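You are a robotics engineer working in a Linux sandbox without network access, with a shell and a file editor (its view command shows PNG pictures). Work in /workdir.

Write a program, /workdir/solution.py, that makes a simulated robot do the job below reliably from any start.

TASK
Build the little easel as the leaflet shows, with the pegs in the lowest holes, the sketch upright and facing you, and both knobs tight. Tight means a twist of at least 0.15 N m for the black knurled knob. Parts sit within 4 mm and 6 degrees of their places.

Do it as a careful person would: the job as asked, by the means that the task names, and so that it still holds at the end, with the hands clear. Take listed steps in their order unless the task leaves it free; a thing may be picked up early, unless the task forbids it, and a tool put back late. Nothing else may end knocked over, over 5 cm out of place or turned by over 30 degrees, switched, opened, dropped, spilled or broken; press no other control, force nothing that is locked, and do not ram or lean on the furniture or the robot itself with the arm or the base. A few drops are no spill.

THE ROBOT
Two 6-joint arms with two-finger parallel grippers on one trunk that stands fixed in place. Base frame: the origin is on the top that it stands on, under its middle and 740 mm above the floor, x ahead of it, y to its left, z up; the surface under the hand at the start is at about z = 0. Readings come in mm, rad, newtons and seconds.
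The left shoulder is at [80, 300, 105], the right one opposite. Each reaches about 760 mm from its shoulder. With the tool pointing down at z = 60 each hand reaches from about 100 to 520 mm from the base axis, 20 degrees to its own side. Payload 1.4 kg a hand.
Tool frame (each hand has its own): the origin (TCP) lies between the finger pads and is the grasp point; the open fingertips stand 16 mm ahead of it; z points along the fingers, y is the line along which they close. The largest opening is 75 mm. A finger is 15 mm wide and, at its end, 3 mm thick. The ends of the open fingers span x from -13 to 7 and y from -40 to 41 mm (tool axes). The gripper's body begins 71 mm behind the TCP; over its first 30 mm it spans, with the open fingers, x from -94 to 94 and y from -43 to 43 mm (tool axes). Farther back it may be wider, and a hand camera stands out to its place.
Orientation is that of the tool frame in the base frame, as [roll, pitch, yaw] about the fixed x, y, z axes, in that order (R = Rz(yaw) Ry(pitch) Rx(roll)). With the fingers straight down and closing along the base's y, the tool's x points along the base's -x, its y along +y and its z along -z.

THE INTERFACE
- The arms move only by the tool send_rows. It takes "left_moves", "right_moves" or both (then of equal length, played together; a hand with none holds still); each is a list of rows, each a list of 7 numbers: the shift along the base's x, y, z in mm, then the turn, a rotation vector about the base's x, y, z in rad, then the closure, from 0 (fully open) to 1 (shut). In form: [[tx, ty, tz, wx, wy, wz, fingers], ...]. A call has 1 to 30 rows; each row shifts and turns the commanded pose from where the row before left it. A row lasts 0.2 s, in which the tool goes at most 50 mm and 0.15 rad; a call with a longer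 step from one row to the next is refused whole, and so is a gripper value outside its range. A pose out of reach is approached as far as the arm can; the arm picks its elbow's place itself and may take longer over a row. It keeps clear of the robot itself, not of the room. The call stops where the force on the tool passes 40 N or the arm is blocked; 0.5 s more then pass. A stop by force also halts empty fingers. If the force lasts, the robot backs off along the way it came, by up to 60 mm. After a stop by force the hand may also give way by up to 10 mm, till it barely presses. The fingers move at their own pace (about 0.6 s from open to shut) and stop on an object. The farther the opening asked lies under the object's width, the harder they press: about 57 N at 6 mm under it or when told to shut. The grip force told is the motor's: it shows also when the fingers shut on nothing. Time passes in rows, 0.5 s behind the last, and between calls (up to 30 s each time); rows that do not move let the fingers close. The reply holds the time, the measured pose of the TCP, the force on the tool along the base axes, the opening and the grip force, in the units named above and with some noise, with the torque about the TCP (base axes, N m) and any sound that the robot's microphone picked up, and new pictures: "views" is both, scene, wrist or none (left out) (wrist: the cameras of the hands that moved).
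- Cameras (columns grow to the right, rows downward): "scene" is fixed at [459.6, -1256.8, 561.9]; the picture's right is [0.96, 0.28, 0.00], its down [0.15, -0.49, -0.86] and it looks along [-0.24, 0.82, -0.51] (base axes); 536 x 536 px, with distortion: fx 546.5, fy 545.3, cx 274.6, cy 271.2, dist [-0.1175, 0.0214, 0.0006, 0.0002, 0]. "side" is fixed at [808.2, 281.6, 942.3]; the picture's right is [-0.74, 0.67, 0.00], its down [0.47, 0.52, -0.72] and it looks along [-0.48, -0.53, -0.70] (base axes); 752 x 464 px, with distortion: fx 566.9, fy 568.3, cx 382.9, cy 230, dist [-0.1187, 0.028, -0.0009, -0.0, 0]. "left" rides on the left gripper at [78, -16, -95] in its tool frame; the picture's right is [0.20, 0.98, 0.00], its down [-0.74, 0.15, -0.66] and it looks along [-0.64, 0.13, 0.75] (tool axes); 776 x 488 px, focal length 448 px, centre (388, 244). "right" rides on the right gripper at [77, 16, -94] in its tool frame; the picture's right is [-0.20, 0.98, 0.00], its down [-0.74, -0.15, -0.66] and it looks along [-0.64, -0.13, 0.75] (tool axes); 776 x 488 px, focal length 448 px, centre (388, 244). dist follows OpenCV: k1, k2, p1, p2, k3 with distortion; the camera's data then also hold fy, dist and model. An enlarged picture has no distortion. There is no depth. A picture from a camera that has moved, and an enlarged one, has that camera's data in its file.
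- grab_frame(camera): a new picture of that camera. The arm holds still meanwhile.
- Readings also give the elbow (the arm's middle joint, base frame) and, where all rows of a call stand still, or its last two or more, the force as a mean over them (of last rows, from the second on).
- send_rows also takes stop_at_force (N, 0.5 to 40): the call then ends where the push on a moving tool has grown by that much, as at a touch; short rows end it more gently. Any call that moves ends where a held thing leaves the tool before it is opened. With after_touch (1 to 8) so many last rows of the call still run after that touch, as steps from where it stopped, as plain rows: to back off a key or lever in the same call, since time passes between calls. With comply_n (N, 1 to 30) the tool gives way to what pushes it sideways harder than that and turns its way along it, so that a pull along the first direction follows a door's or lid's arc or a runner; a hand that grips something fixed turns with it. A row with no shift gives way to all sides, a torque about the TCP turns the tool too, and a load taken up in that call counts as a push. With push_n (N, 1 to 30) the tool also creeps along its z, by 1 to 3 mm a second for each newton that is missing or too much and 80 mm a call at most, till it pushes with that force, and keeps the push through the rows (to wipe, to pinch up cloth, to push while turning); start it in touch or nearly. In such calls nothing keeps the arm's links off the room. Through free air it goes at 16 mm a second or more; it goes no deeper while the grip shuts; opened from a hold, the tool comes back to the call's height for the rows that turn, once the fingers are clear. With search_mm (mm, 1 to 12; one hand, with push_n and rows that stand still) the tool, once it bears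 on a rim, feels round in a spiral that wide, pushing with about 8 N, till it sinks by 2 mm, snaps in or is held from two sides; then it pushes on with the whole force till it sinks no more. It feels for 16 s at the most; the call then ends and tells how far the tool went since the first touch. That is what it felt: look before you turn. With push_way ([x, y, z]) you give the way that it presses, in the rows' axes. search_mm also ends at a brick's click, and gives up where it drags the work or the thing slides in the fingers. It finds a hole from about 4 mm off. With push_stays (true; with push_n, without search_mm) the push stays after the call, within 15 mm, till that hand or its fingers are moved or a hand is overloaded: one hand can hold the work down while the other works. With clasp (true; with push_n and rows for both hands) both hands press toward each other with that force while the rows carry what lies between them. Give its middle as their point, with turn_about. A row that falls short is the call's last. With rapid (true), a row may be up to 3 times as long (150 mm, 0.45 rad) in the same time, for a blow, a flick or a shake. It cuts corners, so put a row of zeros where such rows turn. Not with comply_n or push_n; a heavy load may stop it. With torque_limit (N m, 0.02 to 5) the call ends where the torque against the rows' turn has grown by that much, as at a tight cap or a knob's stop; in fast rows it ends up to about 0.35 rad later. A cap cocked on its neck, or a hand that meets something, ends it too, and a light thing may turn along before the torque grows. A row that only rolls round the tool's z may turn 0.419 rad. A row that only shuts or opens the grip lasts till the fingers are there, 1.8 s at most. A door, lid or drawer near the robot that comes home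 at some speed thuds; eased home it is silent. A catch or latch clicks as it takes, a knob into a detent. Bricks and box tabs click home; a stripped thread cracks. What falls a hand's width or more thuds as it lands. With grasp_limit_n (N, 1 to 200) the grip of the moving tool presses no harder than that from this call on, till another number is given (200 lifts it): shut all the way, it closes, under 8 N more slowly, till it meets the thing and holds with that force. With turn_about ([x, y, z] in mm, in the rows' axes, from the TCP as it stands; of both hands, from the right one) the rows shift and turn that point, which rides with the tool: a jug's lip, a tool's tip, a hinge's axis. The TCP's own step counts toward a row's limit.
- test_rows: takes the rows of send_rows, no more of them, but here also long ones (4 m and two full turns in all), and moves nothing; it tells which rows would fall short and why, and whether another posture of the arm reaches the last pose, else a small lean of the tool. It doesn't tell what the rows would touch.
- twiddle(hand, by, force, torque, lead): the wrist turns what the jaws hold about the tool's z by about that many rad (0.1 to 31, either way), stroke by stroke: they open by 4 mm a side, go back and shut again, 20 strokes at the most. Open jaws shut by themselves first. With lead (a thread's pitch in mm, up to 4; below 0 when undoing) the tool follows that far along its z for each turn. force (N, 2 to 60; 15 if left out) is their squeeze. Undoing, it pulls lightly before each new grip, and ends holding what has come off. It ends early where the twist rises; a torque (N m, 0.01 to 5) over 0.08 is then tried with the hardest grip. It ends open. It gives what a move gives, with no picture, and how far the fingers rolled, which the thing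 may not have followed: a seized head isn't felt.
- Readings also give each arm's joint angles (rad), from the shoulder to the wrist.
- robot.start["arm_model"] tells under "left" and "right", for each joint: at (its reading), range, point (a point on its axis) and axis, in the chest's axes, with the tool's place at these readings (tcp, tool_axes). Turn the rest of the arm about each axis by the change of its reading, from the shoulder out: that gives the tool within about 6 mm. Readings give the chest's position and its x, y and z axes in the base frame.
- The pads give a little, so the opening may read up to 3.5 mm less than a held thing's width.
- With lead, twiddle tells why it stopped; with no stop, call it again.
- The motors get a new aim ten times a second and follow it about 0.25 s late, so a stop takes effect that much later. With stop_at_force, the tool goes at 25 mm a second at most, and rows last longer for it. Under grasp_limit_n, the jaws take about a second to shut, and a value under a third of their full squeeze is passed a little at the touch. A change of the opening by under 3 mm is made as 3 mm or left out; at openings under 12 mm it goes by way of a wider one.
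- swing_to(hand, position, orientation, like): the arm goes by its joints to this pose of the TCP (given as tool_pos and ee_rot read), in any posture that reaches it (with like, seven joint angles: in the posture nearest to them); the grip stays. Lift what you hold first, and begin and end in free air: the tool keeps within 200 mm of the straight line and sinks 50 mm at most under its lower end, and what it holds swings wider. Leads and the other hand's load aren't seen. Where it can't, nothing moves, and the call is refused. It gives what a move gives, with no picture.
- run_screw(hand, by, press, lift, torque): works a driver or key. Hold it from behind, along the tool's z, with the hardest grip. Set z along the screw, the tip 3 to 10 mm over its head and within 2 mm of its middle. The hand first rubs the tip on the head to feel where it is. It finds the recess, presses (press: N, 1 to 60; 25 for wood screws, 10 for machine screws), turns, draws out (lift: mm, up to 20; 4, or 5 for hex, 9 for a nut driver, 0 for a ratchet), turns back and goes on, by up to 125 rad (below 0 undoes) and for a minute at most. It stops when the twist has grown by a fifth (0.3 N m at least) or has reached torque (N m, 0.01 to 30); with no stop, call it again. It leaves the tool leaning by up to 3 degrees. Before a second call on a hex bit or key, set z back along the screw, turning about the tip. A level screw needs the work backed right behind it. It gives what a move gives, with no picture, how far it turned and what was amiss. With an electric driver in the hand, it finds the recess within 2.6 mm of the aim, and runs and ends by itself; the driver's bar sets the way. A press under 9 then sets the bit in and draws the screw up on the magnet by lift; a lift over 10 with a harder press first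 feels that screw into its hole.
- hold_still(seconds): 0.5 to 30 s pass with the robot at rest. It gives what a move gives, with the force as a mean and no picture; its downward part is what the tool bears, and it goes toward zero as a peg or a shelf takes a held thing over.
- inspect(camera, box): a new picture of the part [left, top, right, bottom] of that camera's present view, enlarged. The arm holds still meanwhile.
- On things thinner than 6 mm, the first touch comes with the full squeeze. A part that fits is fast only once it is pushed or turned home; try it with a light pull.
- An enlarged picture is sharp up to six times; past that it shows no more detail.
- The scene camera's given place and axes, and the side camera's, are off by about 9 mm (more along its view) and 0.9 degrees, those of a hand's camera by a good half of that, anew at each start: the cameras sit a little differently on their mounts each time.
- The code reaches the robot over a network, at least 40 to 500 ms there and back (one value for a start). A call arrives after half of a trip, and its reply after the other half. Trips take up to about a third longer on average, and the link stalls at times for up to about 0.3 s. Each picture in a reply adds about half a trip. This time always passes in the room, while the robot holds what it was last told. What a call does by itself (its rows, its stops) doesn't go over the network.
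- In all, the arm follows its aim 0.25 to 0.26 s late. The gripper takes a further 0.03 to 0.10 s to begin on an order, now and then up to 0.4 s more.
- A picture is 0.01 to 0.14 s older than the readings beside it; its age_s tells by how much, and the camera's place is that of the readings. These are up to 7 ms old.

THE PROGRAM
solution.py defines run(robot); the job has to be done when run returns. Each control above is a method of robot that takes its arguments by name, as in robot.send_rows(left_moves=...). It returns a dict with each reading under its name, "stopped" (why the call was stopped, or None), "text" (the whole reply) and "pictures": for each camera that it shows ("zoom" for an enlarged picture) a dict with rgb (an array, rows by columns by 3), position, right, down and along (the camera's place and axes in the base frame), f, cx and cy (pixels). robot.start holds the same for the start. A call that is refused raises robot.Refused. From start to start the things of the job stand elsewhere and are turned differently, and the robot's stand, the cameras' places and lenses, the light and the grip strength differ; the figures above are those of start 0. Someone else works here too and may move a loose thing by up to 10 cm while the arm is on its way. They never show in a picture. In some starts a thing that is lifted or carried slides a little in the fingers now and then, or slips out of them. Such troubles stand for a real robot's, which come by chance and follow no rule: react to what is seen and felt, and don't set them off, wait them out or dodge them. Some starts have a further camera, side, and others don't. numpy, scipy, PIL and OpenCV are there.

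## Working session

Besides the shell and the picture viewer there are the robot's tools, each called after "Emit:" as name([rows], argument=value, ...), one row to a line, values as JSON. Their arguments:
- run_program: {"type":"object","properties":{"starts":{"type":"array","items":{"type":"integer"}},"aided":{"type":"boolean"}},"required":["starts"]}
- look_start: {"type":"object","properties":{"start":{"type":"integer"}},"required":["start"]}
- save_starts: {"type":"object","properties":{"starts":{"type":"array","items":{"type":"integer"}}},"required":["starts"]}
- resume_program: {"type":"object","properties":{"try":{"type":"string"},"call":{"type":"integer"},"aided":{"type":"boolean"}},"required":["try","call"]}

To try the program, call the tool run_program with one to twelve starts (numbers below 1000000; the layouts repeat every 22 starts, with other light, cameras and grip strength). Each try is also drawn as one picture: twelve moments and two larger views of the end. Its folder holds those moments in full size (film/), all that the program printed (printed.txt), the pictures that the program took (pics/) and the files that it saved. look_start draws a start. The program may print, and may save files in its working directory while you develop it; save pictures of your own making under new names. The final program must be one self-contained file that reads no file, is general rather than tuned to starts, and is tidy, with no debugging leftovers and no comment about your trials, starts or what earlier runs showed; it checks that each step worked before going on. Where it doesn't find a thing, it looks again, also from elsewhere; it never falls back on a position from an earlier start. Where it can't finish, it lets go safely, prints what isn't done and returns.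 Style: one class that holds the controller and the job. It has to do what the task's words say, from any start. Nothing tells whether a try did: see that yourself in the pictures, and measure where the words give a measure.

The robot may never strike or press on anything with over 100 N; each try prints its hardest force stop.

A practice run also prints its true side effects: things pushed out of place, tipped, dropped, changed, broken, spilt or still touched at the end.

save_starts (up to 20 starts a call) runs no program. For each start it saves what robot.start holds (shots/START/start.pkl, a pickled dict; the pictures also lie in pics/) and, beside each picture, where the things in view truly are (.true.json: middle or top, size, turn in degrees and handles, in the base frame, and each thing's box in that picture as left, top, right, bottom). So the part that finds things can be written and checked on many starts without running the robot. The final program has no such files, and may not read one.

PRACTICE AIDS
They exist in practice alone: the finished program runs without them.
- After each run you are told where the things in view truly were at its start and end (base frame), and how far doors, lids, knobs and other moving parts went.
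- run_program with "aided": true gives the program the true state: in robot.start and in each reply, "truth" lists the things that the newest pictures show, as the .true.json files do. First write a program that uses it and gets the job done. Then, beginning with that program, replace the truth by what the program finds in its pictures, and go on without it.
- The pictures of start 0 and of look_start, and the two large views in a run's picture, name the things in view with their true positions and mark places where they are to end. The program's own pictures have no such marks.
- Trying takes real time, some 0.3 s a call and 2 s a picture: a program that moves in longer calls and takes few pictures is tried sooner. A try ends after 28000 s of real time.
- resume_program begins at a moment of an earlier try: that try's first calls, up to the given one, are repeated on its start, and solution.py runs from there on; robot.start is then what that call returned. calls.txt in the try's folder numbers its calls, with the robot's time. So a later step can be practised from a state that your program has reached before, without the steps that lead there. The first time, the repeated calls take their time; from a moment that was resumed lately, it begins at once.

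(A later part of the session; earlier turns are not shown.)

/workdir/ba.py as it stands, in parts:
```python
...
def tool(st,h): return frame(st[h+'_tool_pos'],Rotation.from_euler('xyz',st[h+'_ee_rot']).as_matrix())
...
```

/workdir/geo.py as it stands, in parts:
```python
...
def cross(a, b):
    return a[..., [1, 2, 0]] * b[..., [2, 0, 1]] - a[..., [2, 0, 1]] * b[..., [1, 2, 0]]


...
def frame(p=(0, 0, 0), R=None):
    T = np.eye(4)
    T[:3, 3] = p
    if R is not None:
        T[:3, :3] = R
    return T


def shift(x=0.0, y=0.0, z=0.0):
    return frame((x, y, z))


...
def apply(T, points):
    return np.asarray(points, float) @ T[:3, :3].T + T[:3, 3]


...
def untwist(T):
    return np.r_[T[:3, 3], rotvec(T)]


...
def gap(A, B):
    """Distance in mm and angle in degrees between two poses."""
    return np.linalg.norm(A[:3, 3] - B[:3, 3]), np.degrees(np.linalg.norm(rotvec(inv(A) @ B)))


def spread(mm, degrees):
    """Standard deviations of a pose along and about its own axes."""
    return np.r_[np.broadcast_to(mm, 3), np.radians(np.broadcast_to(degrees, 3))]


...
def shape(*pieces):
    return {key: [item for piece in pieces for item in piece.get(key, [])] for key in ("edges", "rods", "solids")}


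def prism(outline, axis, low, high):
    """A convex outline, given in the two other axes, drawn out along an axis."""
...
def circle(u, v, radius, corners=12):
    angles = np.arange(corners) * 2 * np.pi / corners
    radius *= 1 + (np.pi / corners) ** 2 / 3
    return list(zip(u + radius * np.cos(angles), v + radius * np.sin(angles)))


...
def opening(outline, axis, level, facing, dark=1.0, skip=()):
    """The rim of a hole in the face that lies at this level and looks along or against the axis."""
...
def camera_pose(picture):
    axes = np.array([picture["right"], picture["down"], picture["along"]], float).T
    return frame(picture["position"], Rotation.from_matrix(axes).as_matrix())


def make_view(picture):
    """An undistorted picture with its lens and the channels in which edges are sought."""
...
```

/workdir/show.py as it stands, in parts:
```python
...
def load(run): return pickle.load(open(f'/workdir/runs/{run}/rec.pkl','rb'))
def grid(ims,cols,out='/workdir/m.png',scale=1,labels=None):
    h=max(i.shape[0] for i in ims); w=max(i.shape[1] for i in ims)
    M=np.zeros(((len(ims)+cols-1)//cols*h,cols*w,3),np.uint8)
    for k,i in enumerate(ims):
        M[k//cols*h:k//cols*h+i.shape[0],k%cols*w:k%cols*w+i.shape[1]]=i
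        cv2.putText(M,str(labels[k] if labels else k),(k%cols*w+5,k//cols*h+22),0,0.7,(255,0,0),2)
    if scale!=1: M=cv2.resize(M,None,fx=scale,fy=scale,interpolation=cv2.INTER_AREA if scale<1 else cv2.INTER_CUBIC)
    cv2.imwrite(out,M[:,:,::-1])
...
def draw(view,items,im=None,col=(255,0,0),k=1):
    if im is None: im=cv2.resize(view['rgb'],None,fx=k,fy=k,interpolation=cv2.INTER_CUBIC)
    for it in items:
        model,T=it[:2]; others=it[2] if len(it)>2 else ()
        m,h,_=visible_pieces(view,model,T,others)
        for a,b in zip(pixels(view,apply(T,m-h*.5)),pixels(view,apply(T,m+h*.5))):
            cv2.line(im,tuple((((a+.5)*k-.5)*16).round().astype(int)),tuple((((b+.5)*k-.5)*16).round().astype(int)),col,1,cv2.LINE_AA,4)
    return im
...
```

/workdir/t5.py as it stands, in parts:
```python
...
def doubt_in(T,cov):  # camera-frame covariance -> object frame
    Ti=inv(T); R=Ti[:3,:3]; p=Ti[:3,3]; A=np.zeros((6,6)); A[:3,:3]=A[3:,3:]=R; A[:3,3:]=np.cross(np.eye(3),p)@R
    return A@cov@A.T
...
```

View /workdir/start0/pics/000_scene.png

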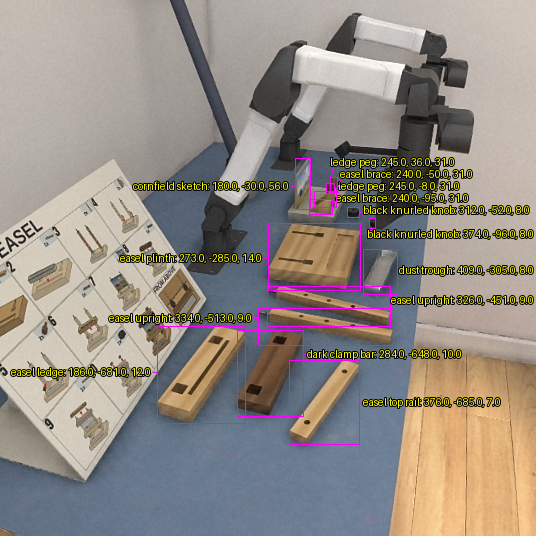

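View /workdir/start0/pics/000_side.png

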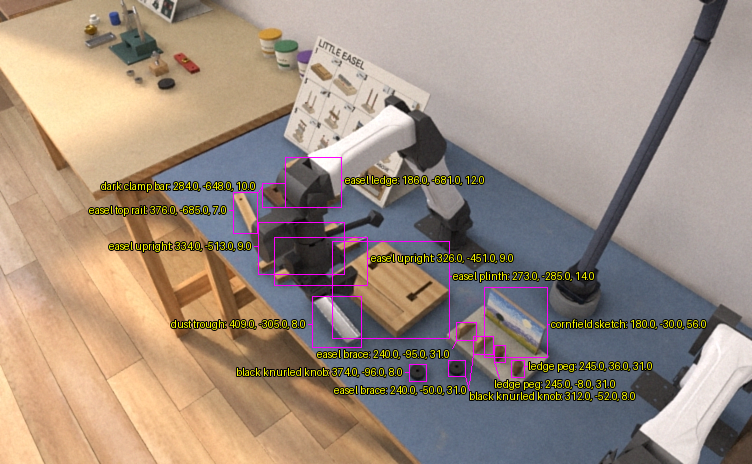

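```bash
cd /workdir; ls runs; ls runs/008_start9/pics | head -80; cat shots/0/pics/000_scene.true.json | head -120; cat ba.py t5.py t7.py
```

```text
003_start8
004_start4
005_start8
006_start0
007_start0
008_start9
009_start0
009_start3
010_start0
010_start3
000_left.json
000_left.png
000_right.json
000_right.png
000_scene.json
000_scene.png
000_side.json
000_side.png
003_zoom.json
003_zoom.png
007_zoom.json
007_zoom.png
009_zoom.json
009_zoom.png
010_right.json
010_right.png
011_zoom.json
011_zoom.png
012_zoom.json
012_zoom.png
016_zoom.json
016_zoom.png
019_zoom.json
019_zoom.png
023_zoom.json
023_zoom.png
027_right.json
027_right.png
028_zoom.json
028_zoom.png
029_zoom.json
029_zoom.png
031_right.json
031_right.png
032_zoom.json
032_zoom.png
033_zoom.json
033_zoom.png
036_right.json
036_right.png
037_zoom.json
037_zoom.png
038_zoom.json
038_zoom.png
040_right.json
040_right.png
041_zoom.json
041_zoom.png
042_zoom.json
042_zoom.png
044_right.json
044_right.png
045_zoom.json
045_zoom.png
046_zoom.json
046_zoom.png
049_right.json
049_right.png
050_zoom.json
050_zoom.png
051_zoom.json
051_zoom.png
055_right.json
055_right.png
056_zoom.json
056_zoom.png
057_zoom.json
057_zoom.png
059_right.json
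059_right.png
060_zoom.json
060_zoom.png
061_zoom.json
061_zoom.png
063_right.json
063_right.png
064_zoom.json
064_zoom.png
065_zoom.json
065_zoom.png
{"time_s": 0.0, "things": [{"name": "easel plinth", "centre": [273.0, -285.0, 14.0], "size": [200.0, 153.0, 28.0], "yaw": 92.0, "tilt": 0, "foot_top_z": [0.0, 28.0], "box": [268, 223, 360, 290]}, {"name": "easel upright", "centre": [326.0, -451.0, 9.0], "size": [18.0, 18.0, 234.0], "yaw": 82.0, "tilt": 90, "foot_top_z": [0.0, 18.0], "box": [267, 286, 390, 326]}, {"name": "easel brace", "centre": [240.0, -95.0, 31.0], "size": [8.0, 50.0, 46.0], "yaw": 90.0, "tilt": 0, "foot_top_z": [8.0, 54.0], "box": [309, 199, 332, 214]}, {"name": "ledge peg", "centre": [245.0, -8.0, 31.0], "size": [18.0, 18.0, 55.0], "yaw": 90.0, "tilt": 0, "foot_top_z": [3.0, 58.0], "box": [326, 183, 334, 193]}, {"name": "easel upright", "centre": [334.0, -513.0, 9.0], "size": [18.0, 18.0, 234.0], "yaw": 88.0, "tilt": 90, "foot_top_z": [0.0, 18.0], "box": [258, 308, 393, 345]}, {"name": "easel brace", "centre": [240.0, -50.0, 31.0], "size": [8.0, 50.0, 46.0], "yaw": 90.0, "tilt": 0, "foot_top_z": [8.0, 54.0], "box": [314, 191, 336, 207]}, {"name": "ledge peg", "centre": [245.0, 36.0, 31.0], "size": [18.0, 18.0, 55.0], "yaw": 90.0, "tilt": 0, "foot_top_z": [3.0, 58.0], "box": [330, 177, 337, 192]}, {"name": "dust trough", "centre": [409.0, -305.0, 8.0], "size": [150.0, 34.0, 16.0], "yaw": 84.0, "tilt": 0, "foot_top_z": [0.0, 16.0], "box": [363, 249, 397, 294]}, {"name": "easel ledge", "centre": [186.0, -681.0, 12.0], "size": [190.0, 51.0, 24.0], "yaw": 86.0, "tilt": 0, "foot_top_z": [0.0, 24.0], "box": [157, 326, 245, 423]}, {"name": "cornfield sketch", "centre": [180.0, -30.0, 56.0], "size": [130.0, 6.0, 100.0], "yaw": 90.0, "tilt": 0, "foot_top_z": [6.0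, 106.0], "box": [295, 158, 310, 209]}, {"name": "dark clamp bar", "centre": [284.0, -648.0, 10.0], "size": [170.0, 48.0, 20.0], "yaw": 88.0, "tilt": 0, "foot_top_z": [0.0, 20.0], "box": [237, 330, 303, 416]}, {"name": "easel top rail", "centre": [376.0, -685.0, 7.0], "size": [170.0, 26.0, 14.0], "yaw": 75.0, "tilt": 0, "foot_top_z": [0.0, 14.0], "box": [289, 360, 359, 444]}, {"name": "black knurled knob", "centre": [374.0, -96.0, 8.0], "size": [30.0, 30.0, 16.0], "yaw": 114.0, "tilt": 0, "foot_top_z": [0.0, 16.0], "box": [369, 218, 375, 228]}, {"name": "black knurled knob", "centre": [312.0, -52.0, 8.0], "size": [30.0, 30.0, 16.0], "yaw": 95.0, "tilt": 0, "foot_top_z": [0.0, 16.0], "box": [347, 207, 359, 217]}]}from show import *
np.set_printoptions(precision=2,suppress=True,linewidth=200)
def tool(st,h): return frame(st[h+'_tool_pos'],Rotation.from_euler('xyz',st[h+'_ee_rot']).as_matrix())
def shape_ba(make,par,sig,obs,iters=6,gates=(4,3,2,1.5,1,1),refit=True):
    """obs: list of [view,T,doubt(vec),T0,others]"""
    par=np.array(par,float); par0=par.copy(); sig=np.broadcast_to(np.array(sig,float),par.shape); n=len(par)
    for it in range(iters):
        m=make(par); E=np.array(m['edges']); dE=[(np.array(make(par+0.01*np.eye(n)[k])['edges'])-E)/0.01 for k in range(n)]
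        H=np.diag(1/sig**2); g=(par0-par)/sig**2; keep=[]; res=[]
        for o in obs:
            v,T,d,T0=o[:4]; others=o[4] if len(o)>4 else ()
            pcs=visible_pieces(v,m,T,others)
            if len(pcs[0])<5: keep.append(None); continue
            gate=gates[min(it,len(gates)-1)]
            st,J=edge_profiles(v,T,pcs,int(3*gate+4)); off,w=edge_peaks(v,st,4)
            like=w*np.exp(-.5*(off/gate)**2); k=like.argmax(1); r=off[np.arange(len(k)),k]; W=like.max(1)
            a=E[:,0];b=E[:,1]; t=((pcs[0][:,None]-a)*(b-a)).sum(2)/((b-a)**2).sum(1); t=t.clip(0,1)
            D=np.linalg.norm(a+t[...,None]*(b-a)-pcs[0][:,None],axis=2); e=D.argmin(1); t=t[np.arange(len(e)),e]; ok=D.min(1)<1e-3
            Jp=np.array([((dE[k][e,0]*(1-t[:,None])+dE[k][e,1]*t[:,None])*J[:,:3]).sum(1)*ok for k in range(n)]).T
            Pi=np.diag(1/d**2); Hxx=(J.T*W)@J+Pi; gx=J.T@(W*r)-Pi@untwist(inv(T0)@T); Hxp=(J.T*W)@Jp
            H+=(Jp.T*W)@Jp-Hxp.T@np.linalg.solve(Hxx,Hxp); g+=Jp.T@(W*r)-Hxp.T@np.linalg.solve(Hxx,gx); keep.append((Hxx,gx,Hxp)); res+=list(r[W>.2])
        dp=np.linalg.solve(H,g); par+=dp
        for o,k in zip(obs,keep):
            if k: o[1]=o[1]@twist(np.linalg.solve(k[0],k[1]-k[2]@dp))
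    print('rms',np.std(res),len(res)); print('par',par); print('sd ',np.sqrt(np.diag(np.linalg.inv(H))))
    return par
from ba import *; from parts import *
import glob,json
from kin import Arm
def loadpics(run,cam='right'):
    out=[]
    for f in sorted(glob.glob(f'runs/{run}/pics/*_{cam}.png'))[1:]:
        p=json.load(open(f[:-3]+'json')); p['rgb']=cv2.imread(f)[:,:,::-1]; out.append(p)
    return out
def doubt_in(T,cov):  # camera-frame covariance -> object frame
    Ti=inv(T); R=Ti[:3,:3]; p=Ti[:3,3]; A=np.zeros((6,6)); A[:3,:3]=A[3:,3:]=R; A[:3,3:]=np.cross(np.eye(3),p)@R
    return A@cov@A.T
if __name__=='__main__':
  for run,s,W in(('009_start0',0,flat(273,-285,2)@shift(-6.5)),('009_start3',3,flat(271,-272,-4)@shift(-6.5))):
    st=pickle.load(open(f'shots/{s}/start.pkl','rb')); v=make_view(st['pictures']['right']); G=inv(v['pose'])@tool(st,'right')
    TC=fit(v,finger_outline(75),G,spread(6,.4))['pose']; print('mount',untwist(inv(G)@TC))
    hs=[(hand_solids(75),TC)]; m=plinth(P_PLINTH); out=[]; ims=[]
    for p in loadpics(run):
        v=make_view(p); tl=v['pose']@G; T0=TC@inv(tl)@W
        r=fit(v,m,T0,doubt_in(T0,np.diag(spread(8,3.)**2)),hs)
        r2=fit(v,m,r['pose'],doubt_in(T0,np.diag(spread(5,2.)**2)),hs); r=r2 if r2['share']>=r['share'] else r
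        true=W@inv(r['pose'])@TC; e=untwist(inv(tl)@true)
        out.append((tl,r,p)); ims.append(draw(v,[(m,r['pose'],hs)]))
    print(' '.join('%.2f'%o[1]['share'] for o in out))
    pickle.dump((W,TC,G,out),open(f'k{s}.pkl','wb'))
  grid(ims[:30],6,scale=.4)
from ba import *
from kin import Arm
from scipy.optimize import least_squares
def grav(a,q):
    p,R,ax,pt=a.fk(q,True)
    # rough point masses: (position, mass, first joint index that it does not load)
    ms=[((pt[1]+pt[2])/2,1.2,2),((pt[2]+pt[3])/2,0.9,3),((pt[3]+pt[4])/2,0.45,4),(pt[5],0.35,5),(p+R@[-38,0,-85],0.7,6)]
    tau=np.zeros(6)
    for c,m,k in ms:
        for j in range(k): tau[j]+=np.cross(c-pt[j],[0,0,-9.81*m/1000])@ax[j]
    return tau
if __name__=='__main__':
  for s in(0,3):
    W,TC,Q,TT,TL=pickle.load(open(f'kk{s}.pkl','rb')); st=pickle.load(open(f'shots/{s}/start.pkl','rb')); a=Arm('right',st)
    tau=np.array([grav(a,q) for q in Q]); dirn=np.sign(np.diff(np.r_[[a.at],Q],axis=0))
    def pred(x,feat):
        out=[]
        for i,q in enumerate(Q):
            dq=sum(x[9+6*k:15+6*k]*f[i] for k,f in enumerate(feat)); p,R=a.fk(q+dq)
            T=frame(p,R); Wp=W@flat(x[0],x[1],x[2]); true=Wp@inv(TT[i])@TC@twist(np.r_[x[3:6],x[6:9]/100])
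            e=untwist(inv(T)@true); out.append(np.r_[e[:3],e[3:]*200])
        return np.array(out)
    one=np.ones_like(Q)/100
    for name,feat in(('offset',[one]),('+flex',[one,tau/100]),('+gain',[one,tau/100,(Q-Q.mean(0))/100]),('+sgn tau',[one,tau/100,np.tanh(tau/0.03)/100]),('+dir',[one,tau/100,dirn/100]),('all',[one,tau/100,np.tanh(tau/0.03)/100,dirn/100,(Q-Q.mean(0))/100])):
        x=least_squares(lambda x:np.r_[pred(x,feat).ravel(),x[:3]*3,x[3:]*0.3],np.zeros(9+6*len(feat)),loss='soft_l1',max_nfev=12).x
        e=pred(x,feat); print(s,name,'rms mm',e[:,:3].std(0),'deg',np.degrees(e[:,3:].std(0)/200),'mount',x[3:9]); print('     ',x[9:].reshape(-1,6).tolist().__repr__()[:0],*np.degrees(x[9:].reshape(-1,6)/100))
    print(tau.min(0),tau.max(0))
```

```bash
cd /workdir; python3 - <<'E'
import pickle,cv2,glob
from show import *
fs=sorted(glob.glob('runs/003_start8/pics/*.png')+glob.glob('runs/005_start8/pics/*.png')+glob.glob('runs/004_start4/pics/*.png'))
print(len(fs)); 
ims=[cv2.imread(f)[:,:,::-1] for f in fs]
grid(ims,8,scale=0.25,labels=[f[5:8]+f.split('/')[-1][:3] for f in fs])
print(fs)
E
```

```text
25
['runs/003_start8/pics/000_left.png', 'runs/003_start8/pics/000_right.png', 'runs/003_start8/pics/000_scene.png', 'runs/003_start8/pics/000_side.png', 'runs/003_start8/pics/001_zoom.png', 'runs/003_start8/pics/002_zoom.png', 'runs/003_start8/pics/003_zoom.png', 'runs/003_start8/pics/004_zoom.png', 'runs/003_start8/pics/005_zoom.png', 'runs/003_start8/pics/006_zoom.png', 'runs/003_start8/pics/007_zoom.png', 'runs/004_start4/pics/000_left.png', 'runs/004_start4/pics/000_right.png', 'runs/004_start4/pics/000_scene.png', 'runs/004_start4/pics/000_side.png', 'runs/005_start8/pics/000_left.png', 'runs/005_start8/pics/000_right.png', 'runs/005_start8/pics/000_scene.png',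 'runs/005_start8/pics/000_side.png', 'runs/005_start8/pics/001_zoom.png', 'runs/005_start8/pics/002_zoom.png', 'runs/005_start8/pics/003_zoom.png', 'runs/005_start8/pics/004_zoom.png', 'runs/005_start8/pics/005_zoom.png', 'runs/005_start8/pics/006_zoom.png']
```

View /workdir/m.png

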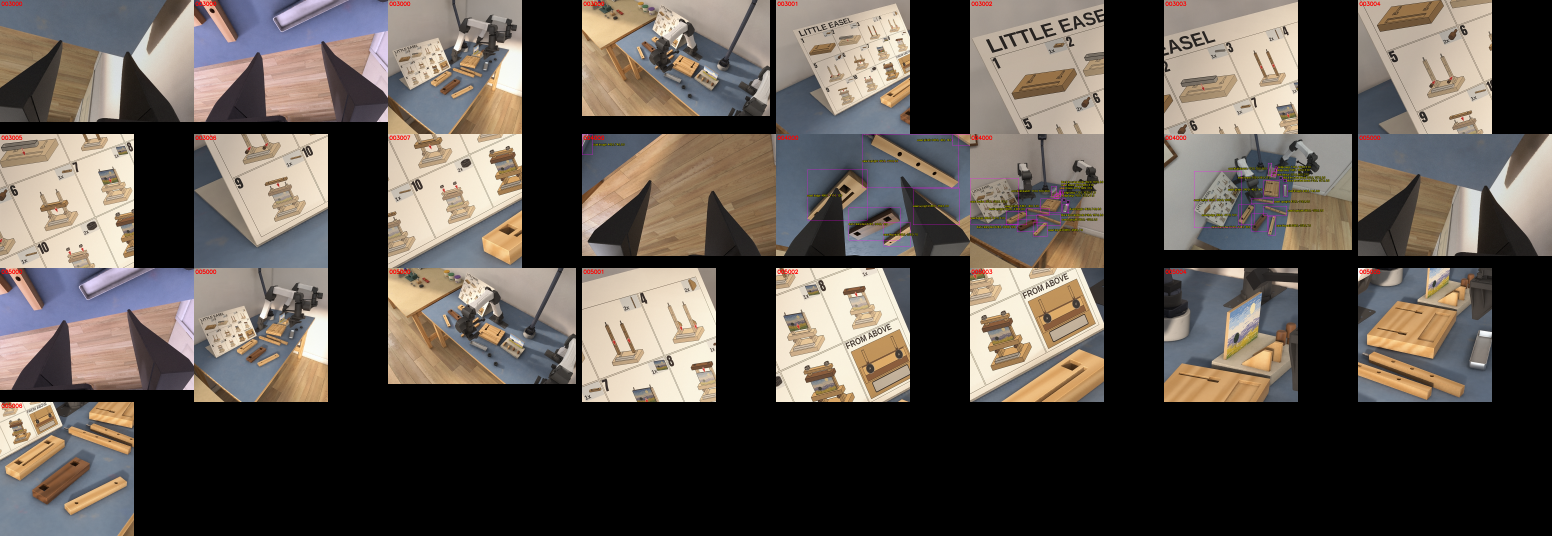

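```bash
cd /workdir; python3 - <<'E'
import pickle,cv2,glob
from show import *
fs=['runs/005_start8/pics/00%d_zoom.png'%i for i in (1,2,3,4,5,6)]
ims=[cv2.imread(f)[:,:,::-1] for f in fs]
grid(ims,3)
E
```

```text
(no output)
```

View /workdir/m.png

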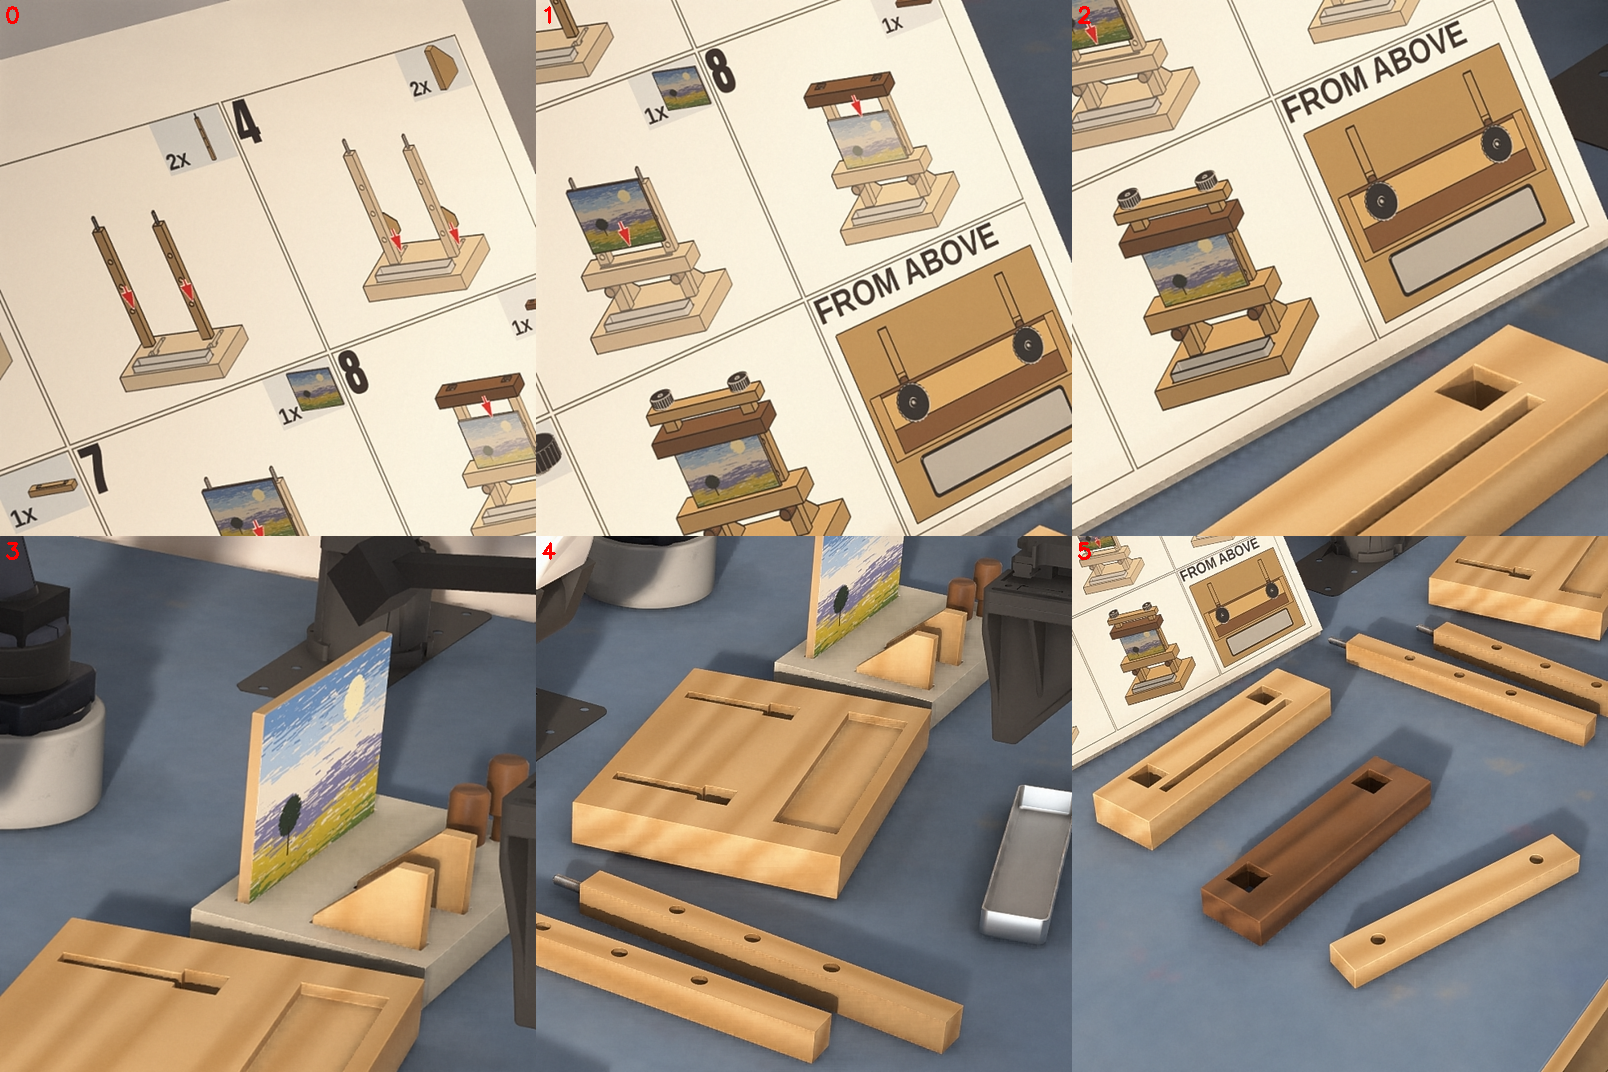

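```bash
cd /workdir; python3 - <<'E'
import pickle,numpy as np
np.set_printoptions(precision=4,suppress=True,linewidth=200)
for s in (0,4,9):
    st=pickle.load(open(f'shots/{s}/start.pkl','rb'))
    if s==0: print([k for k in st]); 
    print(s,st['chest position'],st['chest axes'], st['right_joint angles'],st['right_tool_pos'],st['right_ee_rot'])
    for h in ('right','left') if s==0 else ('right',):
        m=st['arm_model'][h]
        for k in m: print(h,k,m[k])
E
python3 - <<'E'
import sys; sys.path.insert(0,'/workdir')
from show import *
st,rec=load('008_start9')
ims=[];lab=[]
for i in range(40,len(rec)):
    for c,p in rec[i][1]['pictures'].items():
        ims.append(p['rgb']);lab.append(f'{i} {c}')
grid(ims,4,scale=0.5,labels=lab)
E
```

```text
['stopped', 'text', 'time_s', 'left_tool_pos', 'left_ee_rot', 'left_force', 'left_ft_torque', 'left_gripper_width', 'left_grasp_force', 'left_joint angles', 'left_elbow', 'right_tool_pos', 'right_ee_rot', 'right_force', 'right_ft_torque', 'right_gripper_width', 'right_grasp_force', 'right_joint angles', 'right_elbow', 'chest position', 'chest axes', 'pictures', 'arm_model']
0 [-0.0, -0.0, 104.9] [[1.0, 0.0, 0.0], [0.0, 1.0, 0.0], [0.0, 0.0, 1.0]] [0.003, 0.433, 0.0, 1.272, 1.428, 1.564, 0.01] [399.6, -296.8, 130.7] [3.134, 0.009, 3.135]
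right at [0.00419, 0.43319, 0.0, 1.27182, 1.4282, 1.56329, 0.01047]
right range [[-2.58309, 3.01942], [-1.53589, 2.05949], [0.0, 0.0], [0.03491, 3.05433], [-1.53589, 1.53589], [0.03491, 3.10669], [-2.05949, 2.05949]]
right point [[60.0, -300.0, -40.9], [80.0, -299.9, 0.0], [80.0, -299.9, 0.0], [190.8, -299.4, 239.6], [441.7, -298.3, 266.3], [481.8, -298.2, 192.6], [442.6, -298.1, 157.0]]
right axis [[0.0, 0.0, 1.0], [-0.0043, 1.0, 0.0], [0.0, 0.0, 0.0], [-0.0043, 1.0, 0.0], [-0.0043, 1.0, 0.0], [-1.0, -0.0043, -0.0082], [0.0081, 0.0075, -0.9999]]
right slides [False, False, False, False, False, False, False]
right tcp [399.6, -296.8, 25.6]
right tool_axes [[-1.0, 0.0063, -0.0081], [0.0062, 1.0, 0.0076], [0.0081, 0.0075, -0.9999]]
left at [0.00419, 0.4283, 0.0, 1.33134, 1.37235, 1.5619, 0.01117]
left range [[-2.58309, 3.01942], [-1.53589, 2.05949], [0.0, 0.0], [0.03491, 3.05433], [-1.53589, 1.53589], [0.03491, 3.10669], [-2.05949, 2.05949]]
left point [[60.0, 300.0, -40.9], [80.0, 299.9, 0.0], [80.0, 299.9, 0.0], [189.6, 299.4, 240.2], [441.6, 298.4, 253.1], [481.8, 298.2, 179.5], [442.6, 298.1, 143.8]]
left axis [[0.0, 0.0, -1.0], [0.0042, 1.0, 0.0], [0.0, 0.0, 0.0], [0.0042, 1.0, 0.0], [0.0042, 1.0, 0.0], [0.9999, -0.0042, 0.0096], [-0.0095, 0.009, 0.9999]]
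left slides [False, False, False, False, False, False, False]
left tcp [399.9, 296.6, 12.4]
left tool_axes [[-0.9999, -0.007, -0.0095], [-0.0069, 0.9999, -0.009], [0.0095, -0.009, -0.9999]]
4 [-0.6, -0.6, 105.0] [[1.0, -0.0012, 0.0], [0.0012, 1.0, 0.0], [0.0, 0.0, 1.0]] [-0.01, 0.436, 0.0, 1.269, 1.429, 1.564, -0.002] [398.7, -303.5, 130.4] [3.134, 0.007, 3.131]
right at [-0.0103, 0.43616, 0.0, 1.26885, 1.4296, 1.56451, -0.00157]
right range [[-2.58309, 3.01942], [-1.53589, 2.05949], [0.0, 0.0], [0.03491, 3.05433], [-1.53589, 1.53589], [0.03491, 3.10669], [-2.05949, 2.05949]]
right point [[60.0, -300.0, -40.9], [80.0, -300.2, 0.0], [80.0, -300.2, 0.0], [191.5, -301.3, 239.3], [442.3, -303.9, 266.0], [482.3, -304.4, 192.3], [443.1, -303.8, 156.7]]
right axis [[0.0, 0.0, 1.0], [0.0104, 0.9999, 0.0], [0.0, 0.0, 0.0], [0.0104, 0.9999, 0.0], [0.0104, 0.9999, 0.0], [-0.9999, 0.0104, -0.007], [0.007, 0.0062, -1.0]]
right slides [False, False, False, False, False, False, False]
right tcp [400.0, -302.6, 25.4]
right tool_axes [[-0.9999, 0.0088, -0.007], [0.0087, 0.9999, 0.0062], [0.007, 0.0062, -1.0]]
9 [0.1, 0.1, 105.1] [[1.0, 0.0, 0.0], [0.0, 1.0, 0.0], [0.0, 0.0, 1.0]] [0.005, 0.433, 0.0, 1.271, 1.429, 1.562, 0.014] [399.7, -296.7, 130.6] [3.133, 0.009, 3.131]
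right at [0.00436, 0.43354, 0.0, 1.27112, 1.42873, 1.56294, 0.01414]
right range [[-2.58309, 3.01942], [-1.53589, 2.05949], [0.0, 0.0], [0.03491, 3.05433], [-1.53589, 1.53589], [0.03491, 3.10669], [-2.05949, 2.05949]]
right point [[60.0, -300.0, -40.9], [80.0, -299.9, 0.0], [80.0, -299.9, 0.0], [190.9, -299.4, 239.6], [441.7, -298.3, 266.4], [481.8, -298.1, 192.7], [442.6, -298.0, 157.1]]
right axis [[0.0, 0.0, 1.0], [-0.0044, 1.0, 0.0], [0.0, 0.0, 0.0], [-0.0044, 1.0, 0.0], [-0.0044, 1.0, 0.0], [-1.0, -0.0044, -0.0082], [0.0082, 0.0079, -0.9999]]
right slides [False, False, False, False, False, False, False]
right tcp [399.7, -296.6, 25.7]
right tool_axes [[-0.9999, 0.0098, -0.0081], [0.0097, 0.9999, 0.008], [0.0082, 0.0079, -0.9999]]
```

View /workdir/m.png

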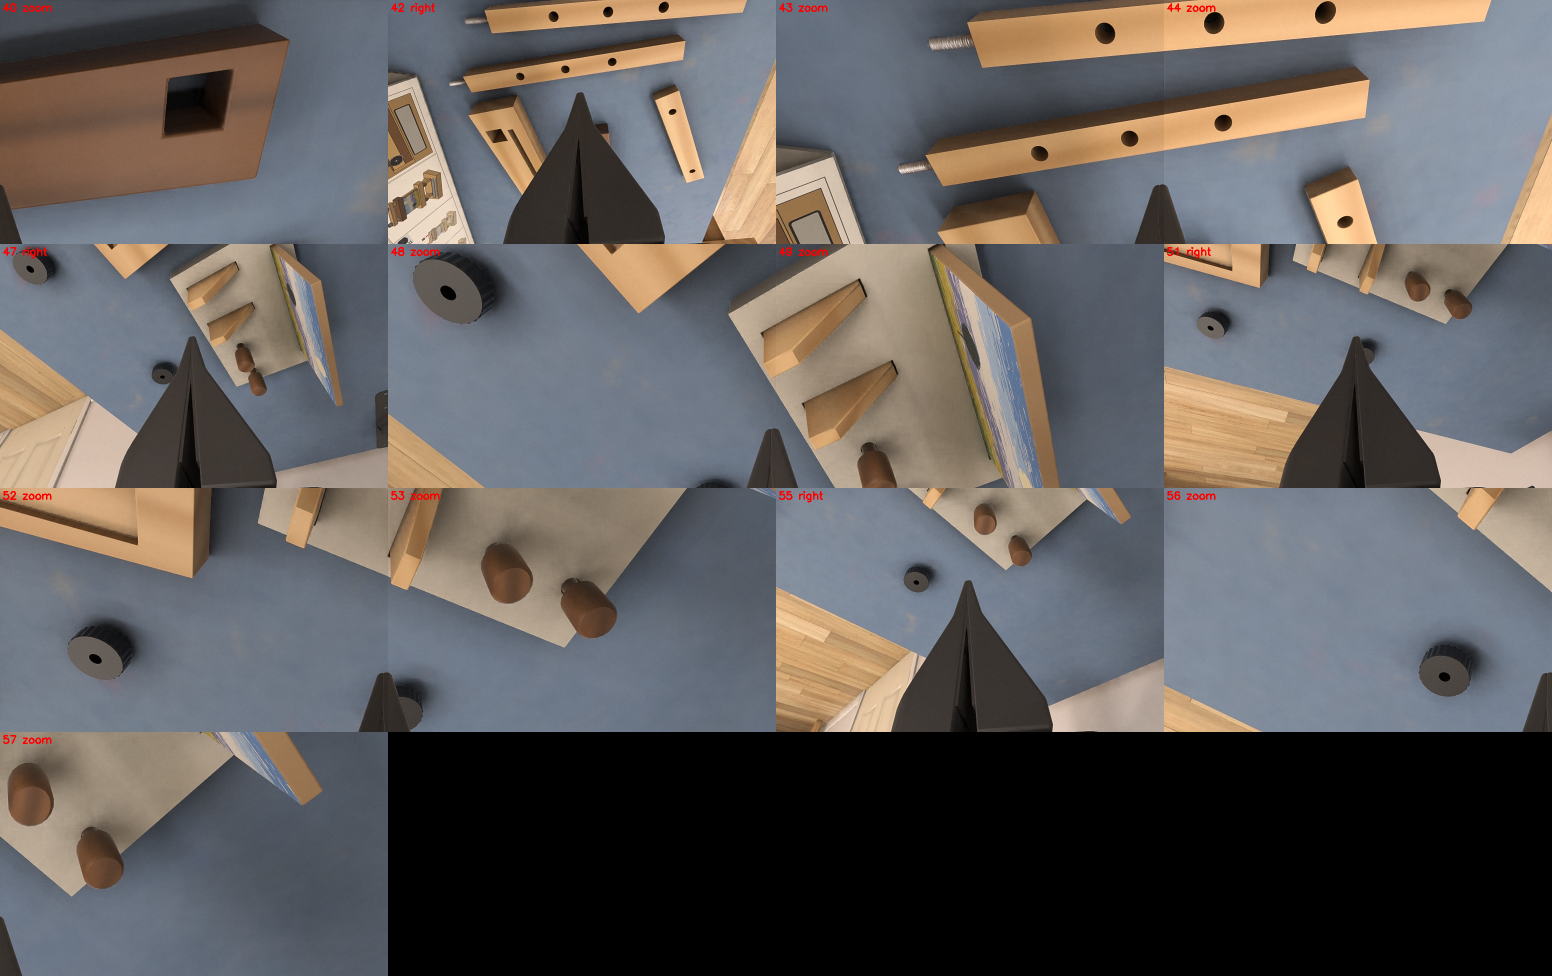

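```bash
cd /workdir; cat > arm.py <<'E'
from geo import *

# ---------------------------------------------------------------- the arms

STANDS = {"left": (60, 300, 0), "right": (60, -300, 0)}
LINKS = np.array([[0, 0, 0], [20, 0, 105], [0, 0, 264], [-60, 0, 245], [0, 0, 73.9], [0, 0, 0]])
AXES = [2, 1, 1, 1, 0, 2]
REACH = np.array([44, 0, 167.0])
LIMITS = np.array([[-2.0, -1.536, 0.45, -1.536, -1.536, -2.059], [2.0, 2.059, 3.054, 1.536, 1.536, 2.059]])


def spin(axis, angles):
    """Turns about x, y or z (0, 1, 2) by an array of angles in rad."""
    T = np.tile(np.eye(4), np.shape(angles) + (1, 1))
    i, j = (axis + 1) % 3, (axis + 2) % 3
    T[..., i, i] = T[..., j, j] = np.cos(angles)
    T[..., j, i] = np.sin(angles)
    T[..., i, j] = -np.sin(angles)
    return T


def chain(hand, q):
    """The frames of the six links and of the tool, for one or many sets of joint angles."""
    T, frames = frame(STANDS[hand]), []
    for i, (link, axis) in enumerate(zip(LINKS, AXES)):
        T = T @ frame(link) @ spin(axis, q[..., i])
        frames.append(T)
    return np.stack(frames + [T @ frame(REACH)], axis=-3)


def joints(hand, T):
    """The joint angles for one or many poses of the tool; a pose out of reach gives a straight elbow."""
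    wrist = T[..., :3, 3] - T[..., :3, :3] @ REACH - STANDS[hand]
    pan = np.arctan2(wrist[..., 1], wrist[..., 0])
    R = spin(2, -pan) @ T
    pitch = np.arctan2(R[..., 0, 2], R[..., 2, 2]) % (2 * np.pi)
    out = np.hypot(wrist[..., 0], wrist[..., 1]) - LINKS[1, 0] - LINKS[4, 2] * np.sin(pitch)
    up = wrist[..., 2] - LINKS[1, 2] - LINKS[4, 2] * np.cos(pitch)
    upper, fore = np.linalg.norm(LINKS[2:4], axis=1)
    bend = np.arccos(np.clip((out ** 2 + up ** 2 - upper ** 2 - fore ** 2) / (2 * upper * fore), -1, 1))
    shoulder = np.arctan2(out, up) - np.arctan2(fore * np.sin(bend), upper + fore * np.cos(bend))
    elbow = bend - np.arctan2(LINKS[3, 0], LINKS[3, 2])
    return np.stack([pan, shoulder, elbow, pitch - shoulder - elbow, -np.arcsin(np.clip(R[..., 1, 2], -1, 1)),
                     np.arctan2(R[..., 1, 0], R[..., 1, 1])], axis=-1)


def slack(q):
    """How far in degrees the joints are from the nearest limit."""
    return np.degrees(np.minimum(q - LIMITS[0], LIMITS[1] - q).min(-1))


def burden(hand, q):
    """The torque in N m that the arm's own weight puts on each joint, roughly."""
    F = chain(hand, q)
    at = F[:, :3, 3]
    masses = [((at[1] + at[2]) / 2, 1.2, 2), ((at[2] + at[3]) / 2, 0.9, 3), (at[3] * 0.5 + at[4] * 0.5, 0.45, 4),
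              (apply(F[5], [0, 0, 36]), 0.35, 5), (apply(F[6], [-38, 0, -85]), 0.7, 6)]
    axes = F[np.arange(6), :3, AXES]
    return sum(np.where(np.arange(6) < count, (cross(place - at[:6], -Z) * axes).sum(1), 0) * kg * 0.00981
               for place, kg, count in masses)
E
python3 - <<'E'
from arm import *; from ba import *
st,rec=load('008_start9')
E=[]
for t,r in rec:
    q=joints('right',tool(r,'right')); j=np.array(r['right_joint angles'])[[0,1,3,4,5,6]]-[0,0,0,0,np.pi/2,0]
    E.append(q-j)
print(np.abs(E).max(0)*1000, np.mean(E,0)*1000, gap(chain('right',q)[6],tool(r,'right')))
print(joints('left',tool(st,'left')),st['left_joint angles'])
p=rec[47][1]['pictures']['right']; print({k:v for k,v in p.items() if k!='rgb'})
print([ (t['name'],t['centre'],t['yaw']) for t in rec[47][1]['truth']])
print(burden('right',q))
E
python3 t7.py 2>&1 | grep -A1 '+flex'
```

```text
[3.93 2.7  5.61 4.21 5.93 2.92] [-0.22 -0.15 -2.53  2.22 -0.5   0.44] (np.float64(8.070214144311583e-14), np.float64(1.1288745064487316e-14))
[-0.    0.43  1.26  1.44  0.01 -0.01] [0.003, 0.435, 0.0, 1.265, 1.433, 1.564, 0.012]
{'position': array([ 215.7, -180.2,  245.7]), 'right': array([-0.85,  0.52,  0.01]), 'down': array([0.4 , 0.65, 0.65]), 'along': array([ 0.33,  0.56, -0.76]), 'f': 448.3, 'cx': 388.0, 'cy': 244.0, 'age_s': 0.036}
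[('easel plinth', [242.0, -244.0, 14.0], 96.0), ('easel upright', [316.0, -461.0, 9.0], 85.0), ('easel brace', [240.0, -95.0, 31.0], 90.0), ('ledge peg', [245.0, -8.0, 31.0], 90.0), ('easel upright', [271.0, -505.0, 9.0], 90.0), ('easel brace', [240.0, -50.0, 31.0], 90.0), ('ledge peg', [245.0, 36.0, 31.0], 90.0), ('dust trough', [408.0, -341.0, 8.0], 71.0), ('easel ledge', [195.0, -631.0, 12.0], 93.0), ('cornfield sketch', [180.0, -30.0, 56.0], 90.0), ('dark clamp bar', [286.0, -677.0, 10.0], 89.0), ('easel top rail', [404.0, -635.0, 7.0], 108.0), ('black knurled knob', [384.0, -185.0, 8.0], 109.0), ('black knurled knob', [356.0, -9.0, 8.0], 114.0)]
[ 0.    8.32  4.7  -0.03  0.    0.  ]
0 +flex rms mm [0.7  0.83 0.52] deg [0.24 0.19 0.26] mount [-0.23  0.55 -0.54  0.11  0.02 -0.19]
       [-1.72 -0.42 -0.56  0.08 -3.3   0.29] [-0.    0.05  0.27  0.51 -0.21  0.72]
--
3 +flex rms mm [0.54 0.59 0.49] deg [0.19 0.11 0.15] mount [-1.34 -1.34  2.42 -0.36 -0.34 -1.54]
       [-0.49 -1.26  1.6  -2.32  0.18  1.31] [-0.    0.08 -0.04  0.62  0.12  0.58]
```

```bash
cd /workdir; python3 - <<'E'
from arm import *; from ba import *
np.set_printoptions(precision=2,suppress=True,linewidth=200)
st,rec=load('008_start9')
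G=inv(camera_pose(st['pictures']['right']))@tool(st,'right')
print(repr(st['pictures']['right']['right']),st['pictures']['right']['right'].tolist(),st['pictures']['right']['position'].tolist())
for t,r in rec:
    if 'right' in r['pictures']:
        j=np.array(r['right_joint angles'])[[0,1,3,4,5,6]]-[0,0,0,0,np.pi/2,0]
        T=camera_pose(r['pictures']['right'])@G
        e=untwist(inv(tool(r,'right'))@T)
        print((joints('right',tool(r,'right'))-j)*1000,(joints('right',T)-j)*1000,e[:3],e[3:]*1000)
print('left still')
L=np.array([np.r_[r['left_tool_pos'],np.unwrap([3.14,r['left_ee_rot'][0]])[1]*1000,r['left_ee_rot'][1]*1000,np.array(r['left_joint angles'])*1000] for t,r in rec if t=='rows'])
print(L.std(0))
Gs=[]
for s in range(40):
    st=pickle.load(open(f'shots/{s}/start.pkl','rb'))
    Gs.append([untwist(inv(tool(st,h))@camera_pose(st['pictures'][h])) for h in('left','right')])
Gs=np.array(Gs); np.set_printoptions(precision=4); print(Gs.mean(0),Gs.std(0))
E
```

```text
array([0.21, 0.98, 0.01]) [0.212, 0.9772, 0.0096] [321.5, -281.1, 225.2]
[ 1.15 -0.29 -0.47  2.26  0.19  1.75] [ 0.91  3.45 -5.94  3.47  1.21  1.6 ] [-0.77  0.85 -0.18] [ 0.05 -1.14  0.1 ]
[-0.69  1.11 -3.57  2.74  1.45  2.21] [-1.9  -1.31 -1.61  2.4   1.26  7.32] [0.47 0.06 0.03] [-0.36 -0.81  6.31]
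[-0.39 -0.85 -1.88  2.82 -0.5   0.28] [-1.82  0.07 -2.76  7.98 -0.23 -0.25] [ 1.03 -0.35 -0.21] [-0.47  5.2   0.72]
[-0.48 -1.31 -2.62  1.56 -0.03  0.67] [-2.94  0.98 -6.75  8.1  -4.74 -8.04] [ 0.45  0.15 -0.1 ] [-6.49 -1.64 -6.4 ]
[ 0.58  0.89 -4.24  4.21 -0.42  0.02] [-0.08  2.69 -9.08 11.74 -1.12  1.43] [ 0.68  0.74 -0.47] [-4.16  1.91  1.87]
[ 0.6  -1.34 -0.73 -0.01 -0.06 -0.79] [-0.52  2.59 -8.25  4.19 -1.18  1.7 ] [ 0.07 -0.32 -0.06] [-1.22 -0.55  3.58]
[-0.13  0.55 -3.9   3.37 -0.65  0.42] [ 1.26  2.17 -5.68  0.91 -0.05 18.26] [-0.48  1.72  0.15] [-1.47 -2.27 16.45]
[-0.18  0.48 -3.75  1.56 -1.05  0.22] [-0.61 -2.6   0.46  0.84 -1.12 -7.21] [ 0.85 -0.08  0.14] [-0.23  0.34 -7.  ]
[-0.48 -0.52 -1.72  0.92 -0.45 -0.07] [ 0.34 -3.4   1.15  1.29 -0.15 14.02] [ 0.83  0.61 -0.27] [ 0.37  0.26 13.27]
[-0.    2.7  -5.61  2.78 -0.99  0.4 ] [ 0.36 -2.38  1.58 -1.01 -0.25 -1.94] [ 0.68 -0.15 -0.04] [ 0.61 -1.72 -2.7 ]
left still
[0.   0.05 0.   0.   0.   0.96 0.   0.   0.   0.   0.   0.  ]
[[ 77.8469 -16.1375 -95.6995  -0.5996  -0.4879   1.3035]
 [ 77.7436  16.0666 -94.9396  -0.5154  -0.6321   1.6896]] [[0.4381 0.4013 0.1831 0.0012 0.0012 0.0013]
 [0.7498 0.651  0.4949 0.0011 0.0011 0.0013]]
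```

```bash
cd /workdir; cat > t9.py <<'E'
from ba import *; from t5 import doubt_in
def moved(m,T):
    E=np.array(m['edges']); E=np.concatenate([apply(T,E[:,:2]),E[:,2:]@T[:3,:3].T],1)
    return {'edges':list(E),'rods':[(apply(T,b),T[:3,:3]@a,r,l) for b,a,r,l in m['rods']],
      'solids':[np.c_[s[:,:3]@T[:3,:3].T,s[:,3]+s[:,:3]@T[:3,:3].T@T[:3,3]] for s in m['solids']]}
def brace(p): 
    top,rear=p
    return shape(prism([(0,0),(0,46),(-top,46),(-50,rear),(-50,0)],1,-4,4))
def peg(p):
    sh,ch,r2=p
    return shape(rod(0,0,4,0,sh,(True,False)),rod(0,0,9,sh,55-ch,(True,False)),opening(circle(0,0,r2,16),2,55,1,0))
def sketch(): return shape(box(-3,3,-65,65,0,100))
def holder(p):
    x0,x1,y0,y1,H=p[:5]
    return shape(box(x0,x1,y0,y1,0,H),moved(sketch(),shift(0,0,6)),*[moved(brace(p[5:7]),shift(85,y,8)) for y in(-65,-20)],*[moved(peg(p[7:10]),shift(65,y,3)) for y in(22,66)])
P=[-20,95,-85,85,20,12,12,28,2,7]
if __name__=='__main__':
    st,rec=load('008_start9'); obs=[]; W=shift(180,-30,0)
    pics=[list(rec[i][1]['pictures'].values())[0] for i in(47,49,51,53,55,57)]
    import json
    for f in('runs/005_start8/pics/004_zoom',):
        p=json.load(open(f+'.json')); p['rgb']=cv2.imread(f+'.png')[:,:,::-1]; pics.append(p)
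    ims=[]
    for k,p in enumerate(pics):
        v=make_view(p); T0=inv(v['pose'])@W
        if k in(1,3,5): r=fit(v,holder(P),last,doubt_in(T0,np.diag(spread(2,.5)**2)))
        else: r=fit(v,holder(P),T0,doubt_in(T0,np.diag((spread(8,2.5) if k<6 else spread(9,.9))**2)))
        last=r['pose']; print(r['share'])
        obs.append([v,r['pose'],spread(10,3),r['pose']]); ims.append(draw(v,[(holder(P),r['pose'])]))
    grid(ims,3,scale=.7)
E
python3 t9.py
```

```text
0.8389830508474576
0.7633587786259542
0.8195488721804511
0.7964071856287425
0.8106060606060606
0.7628205128205128
0.7608695652173914
```

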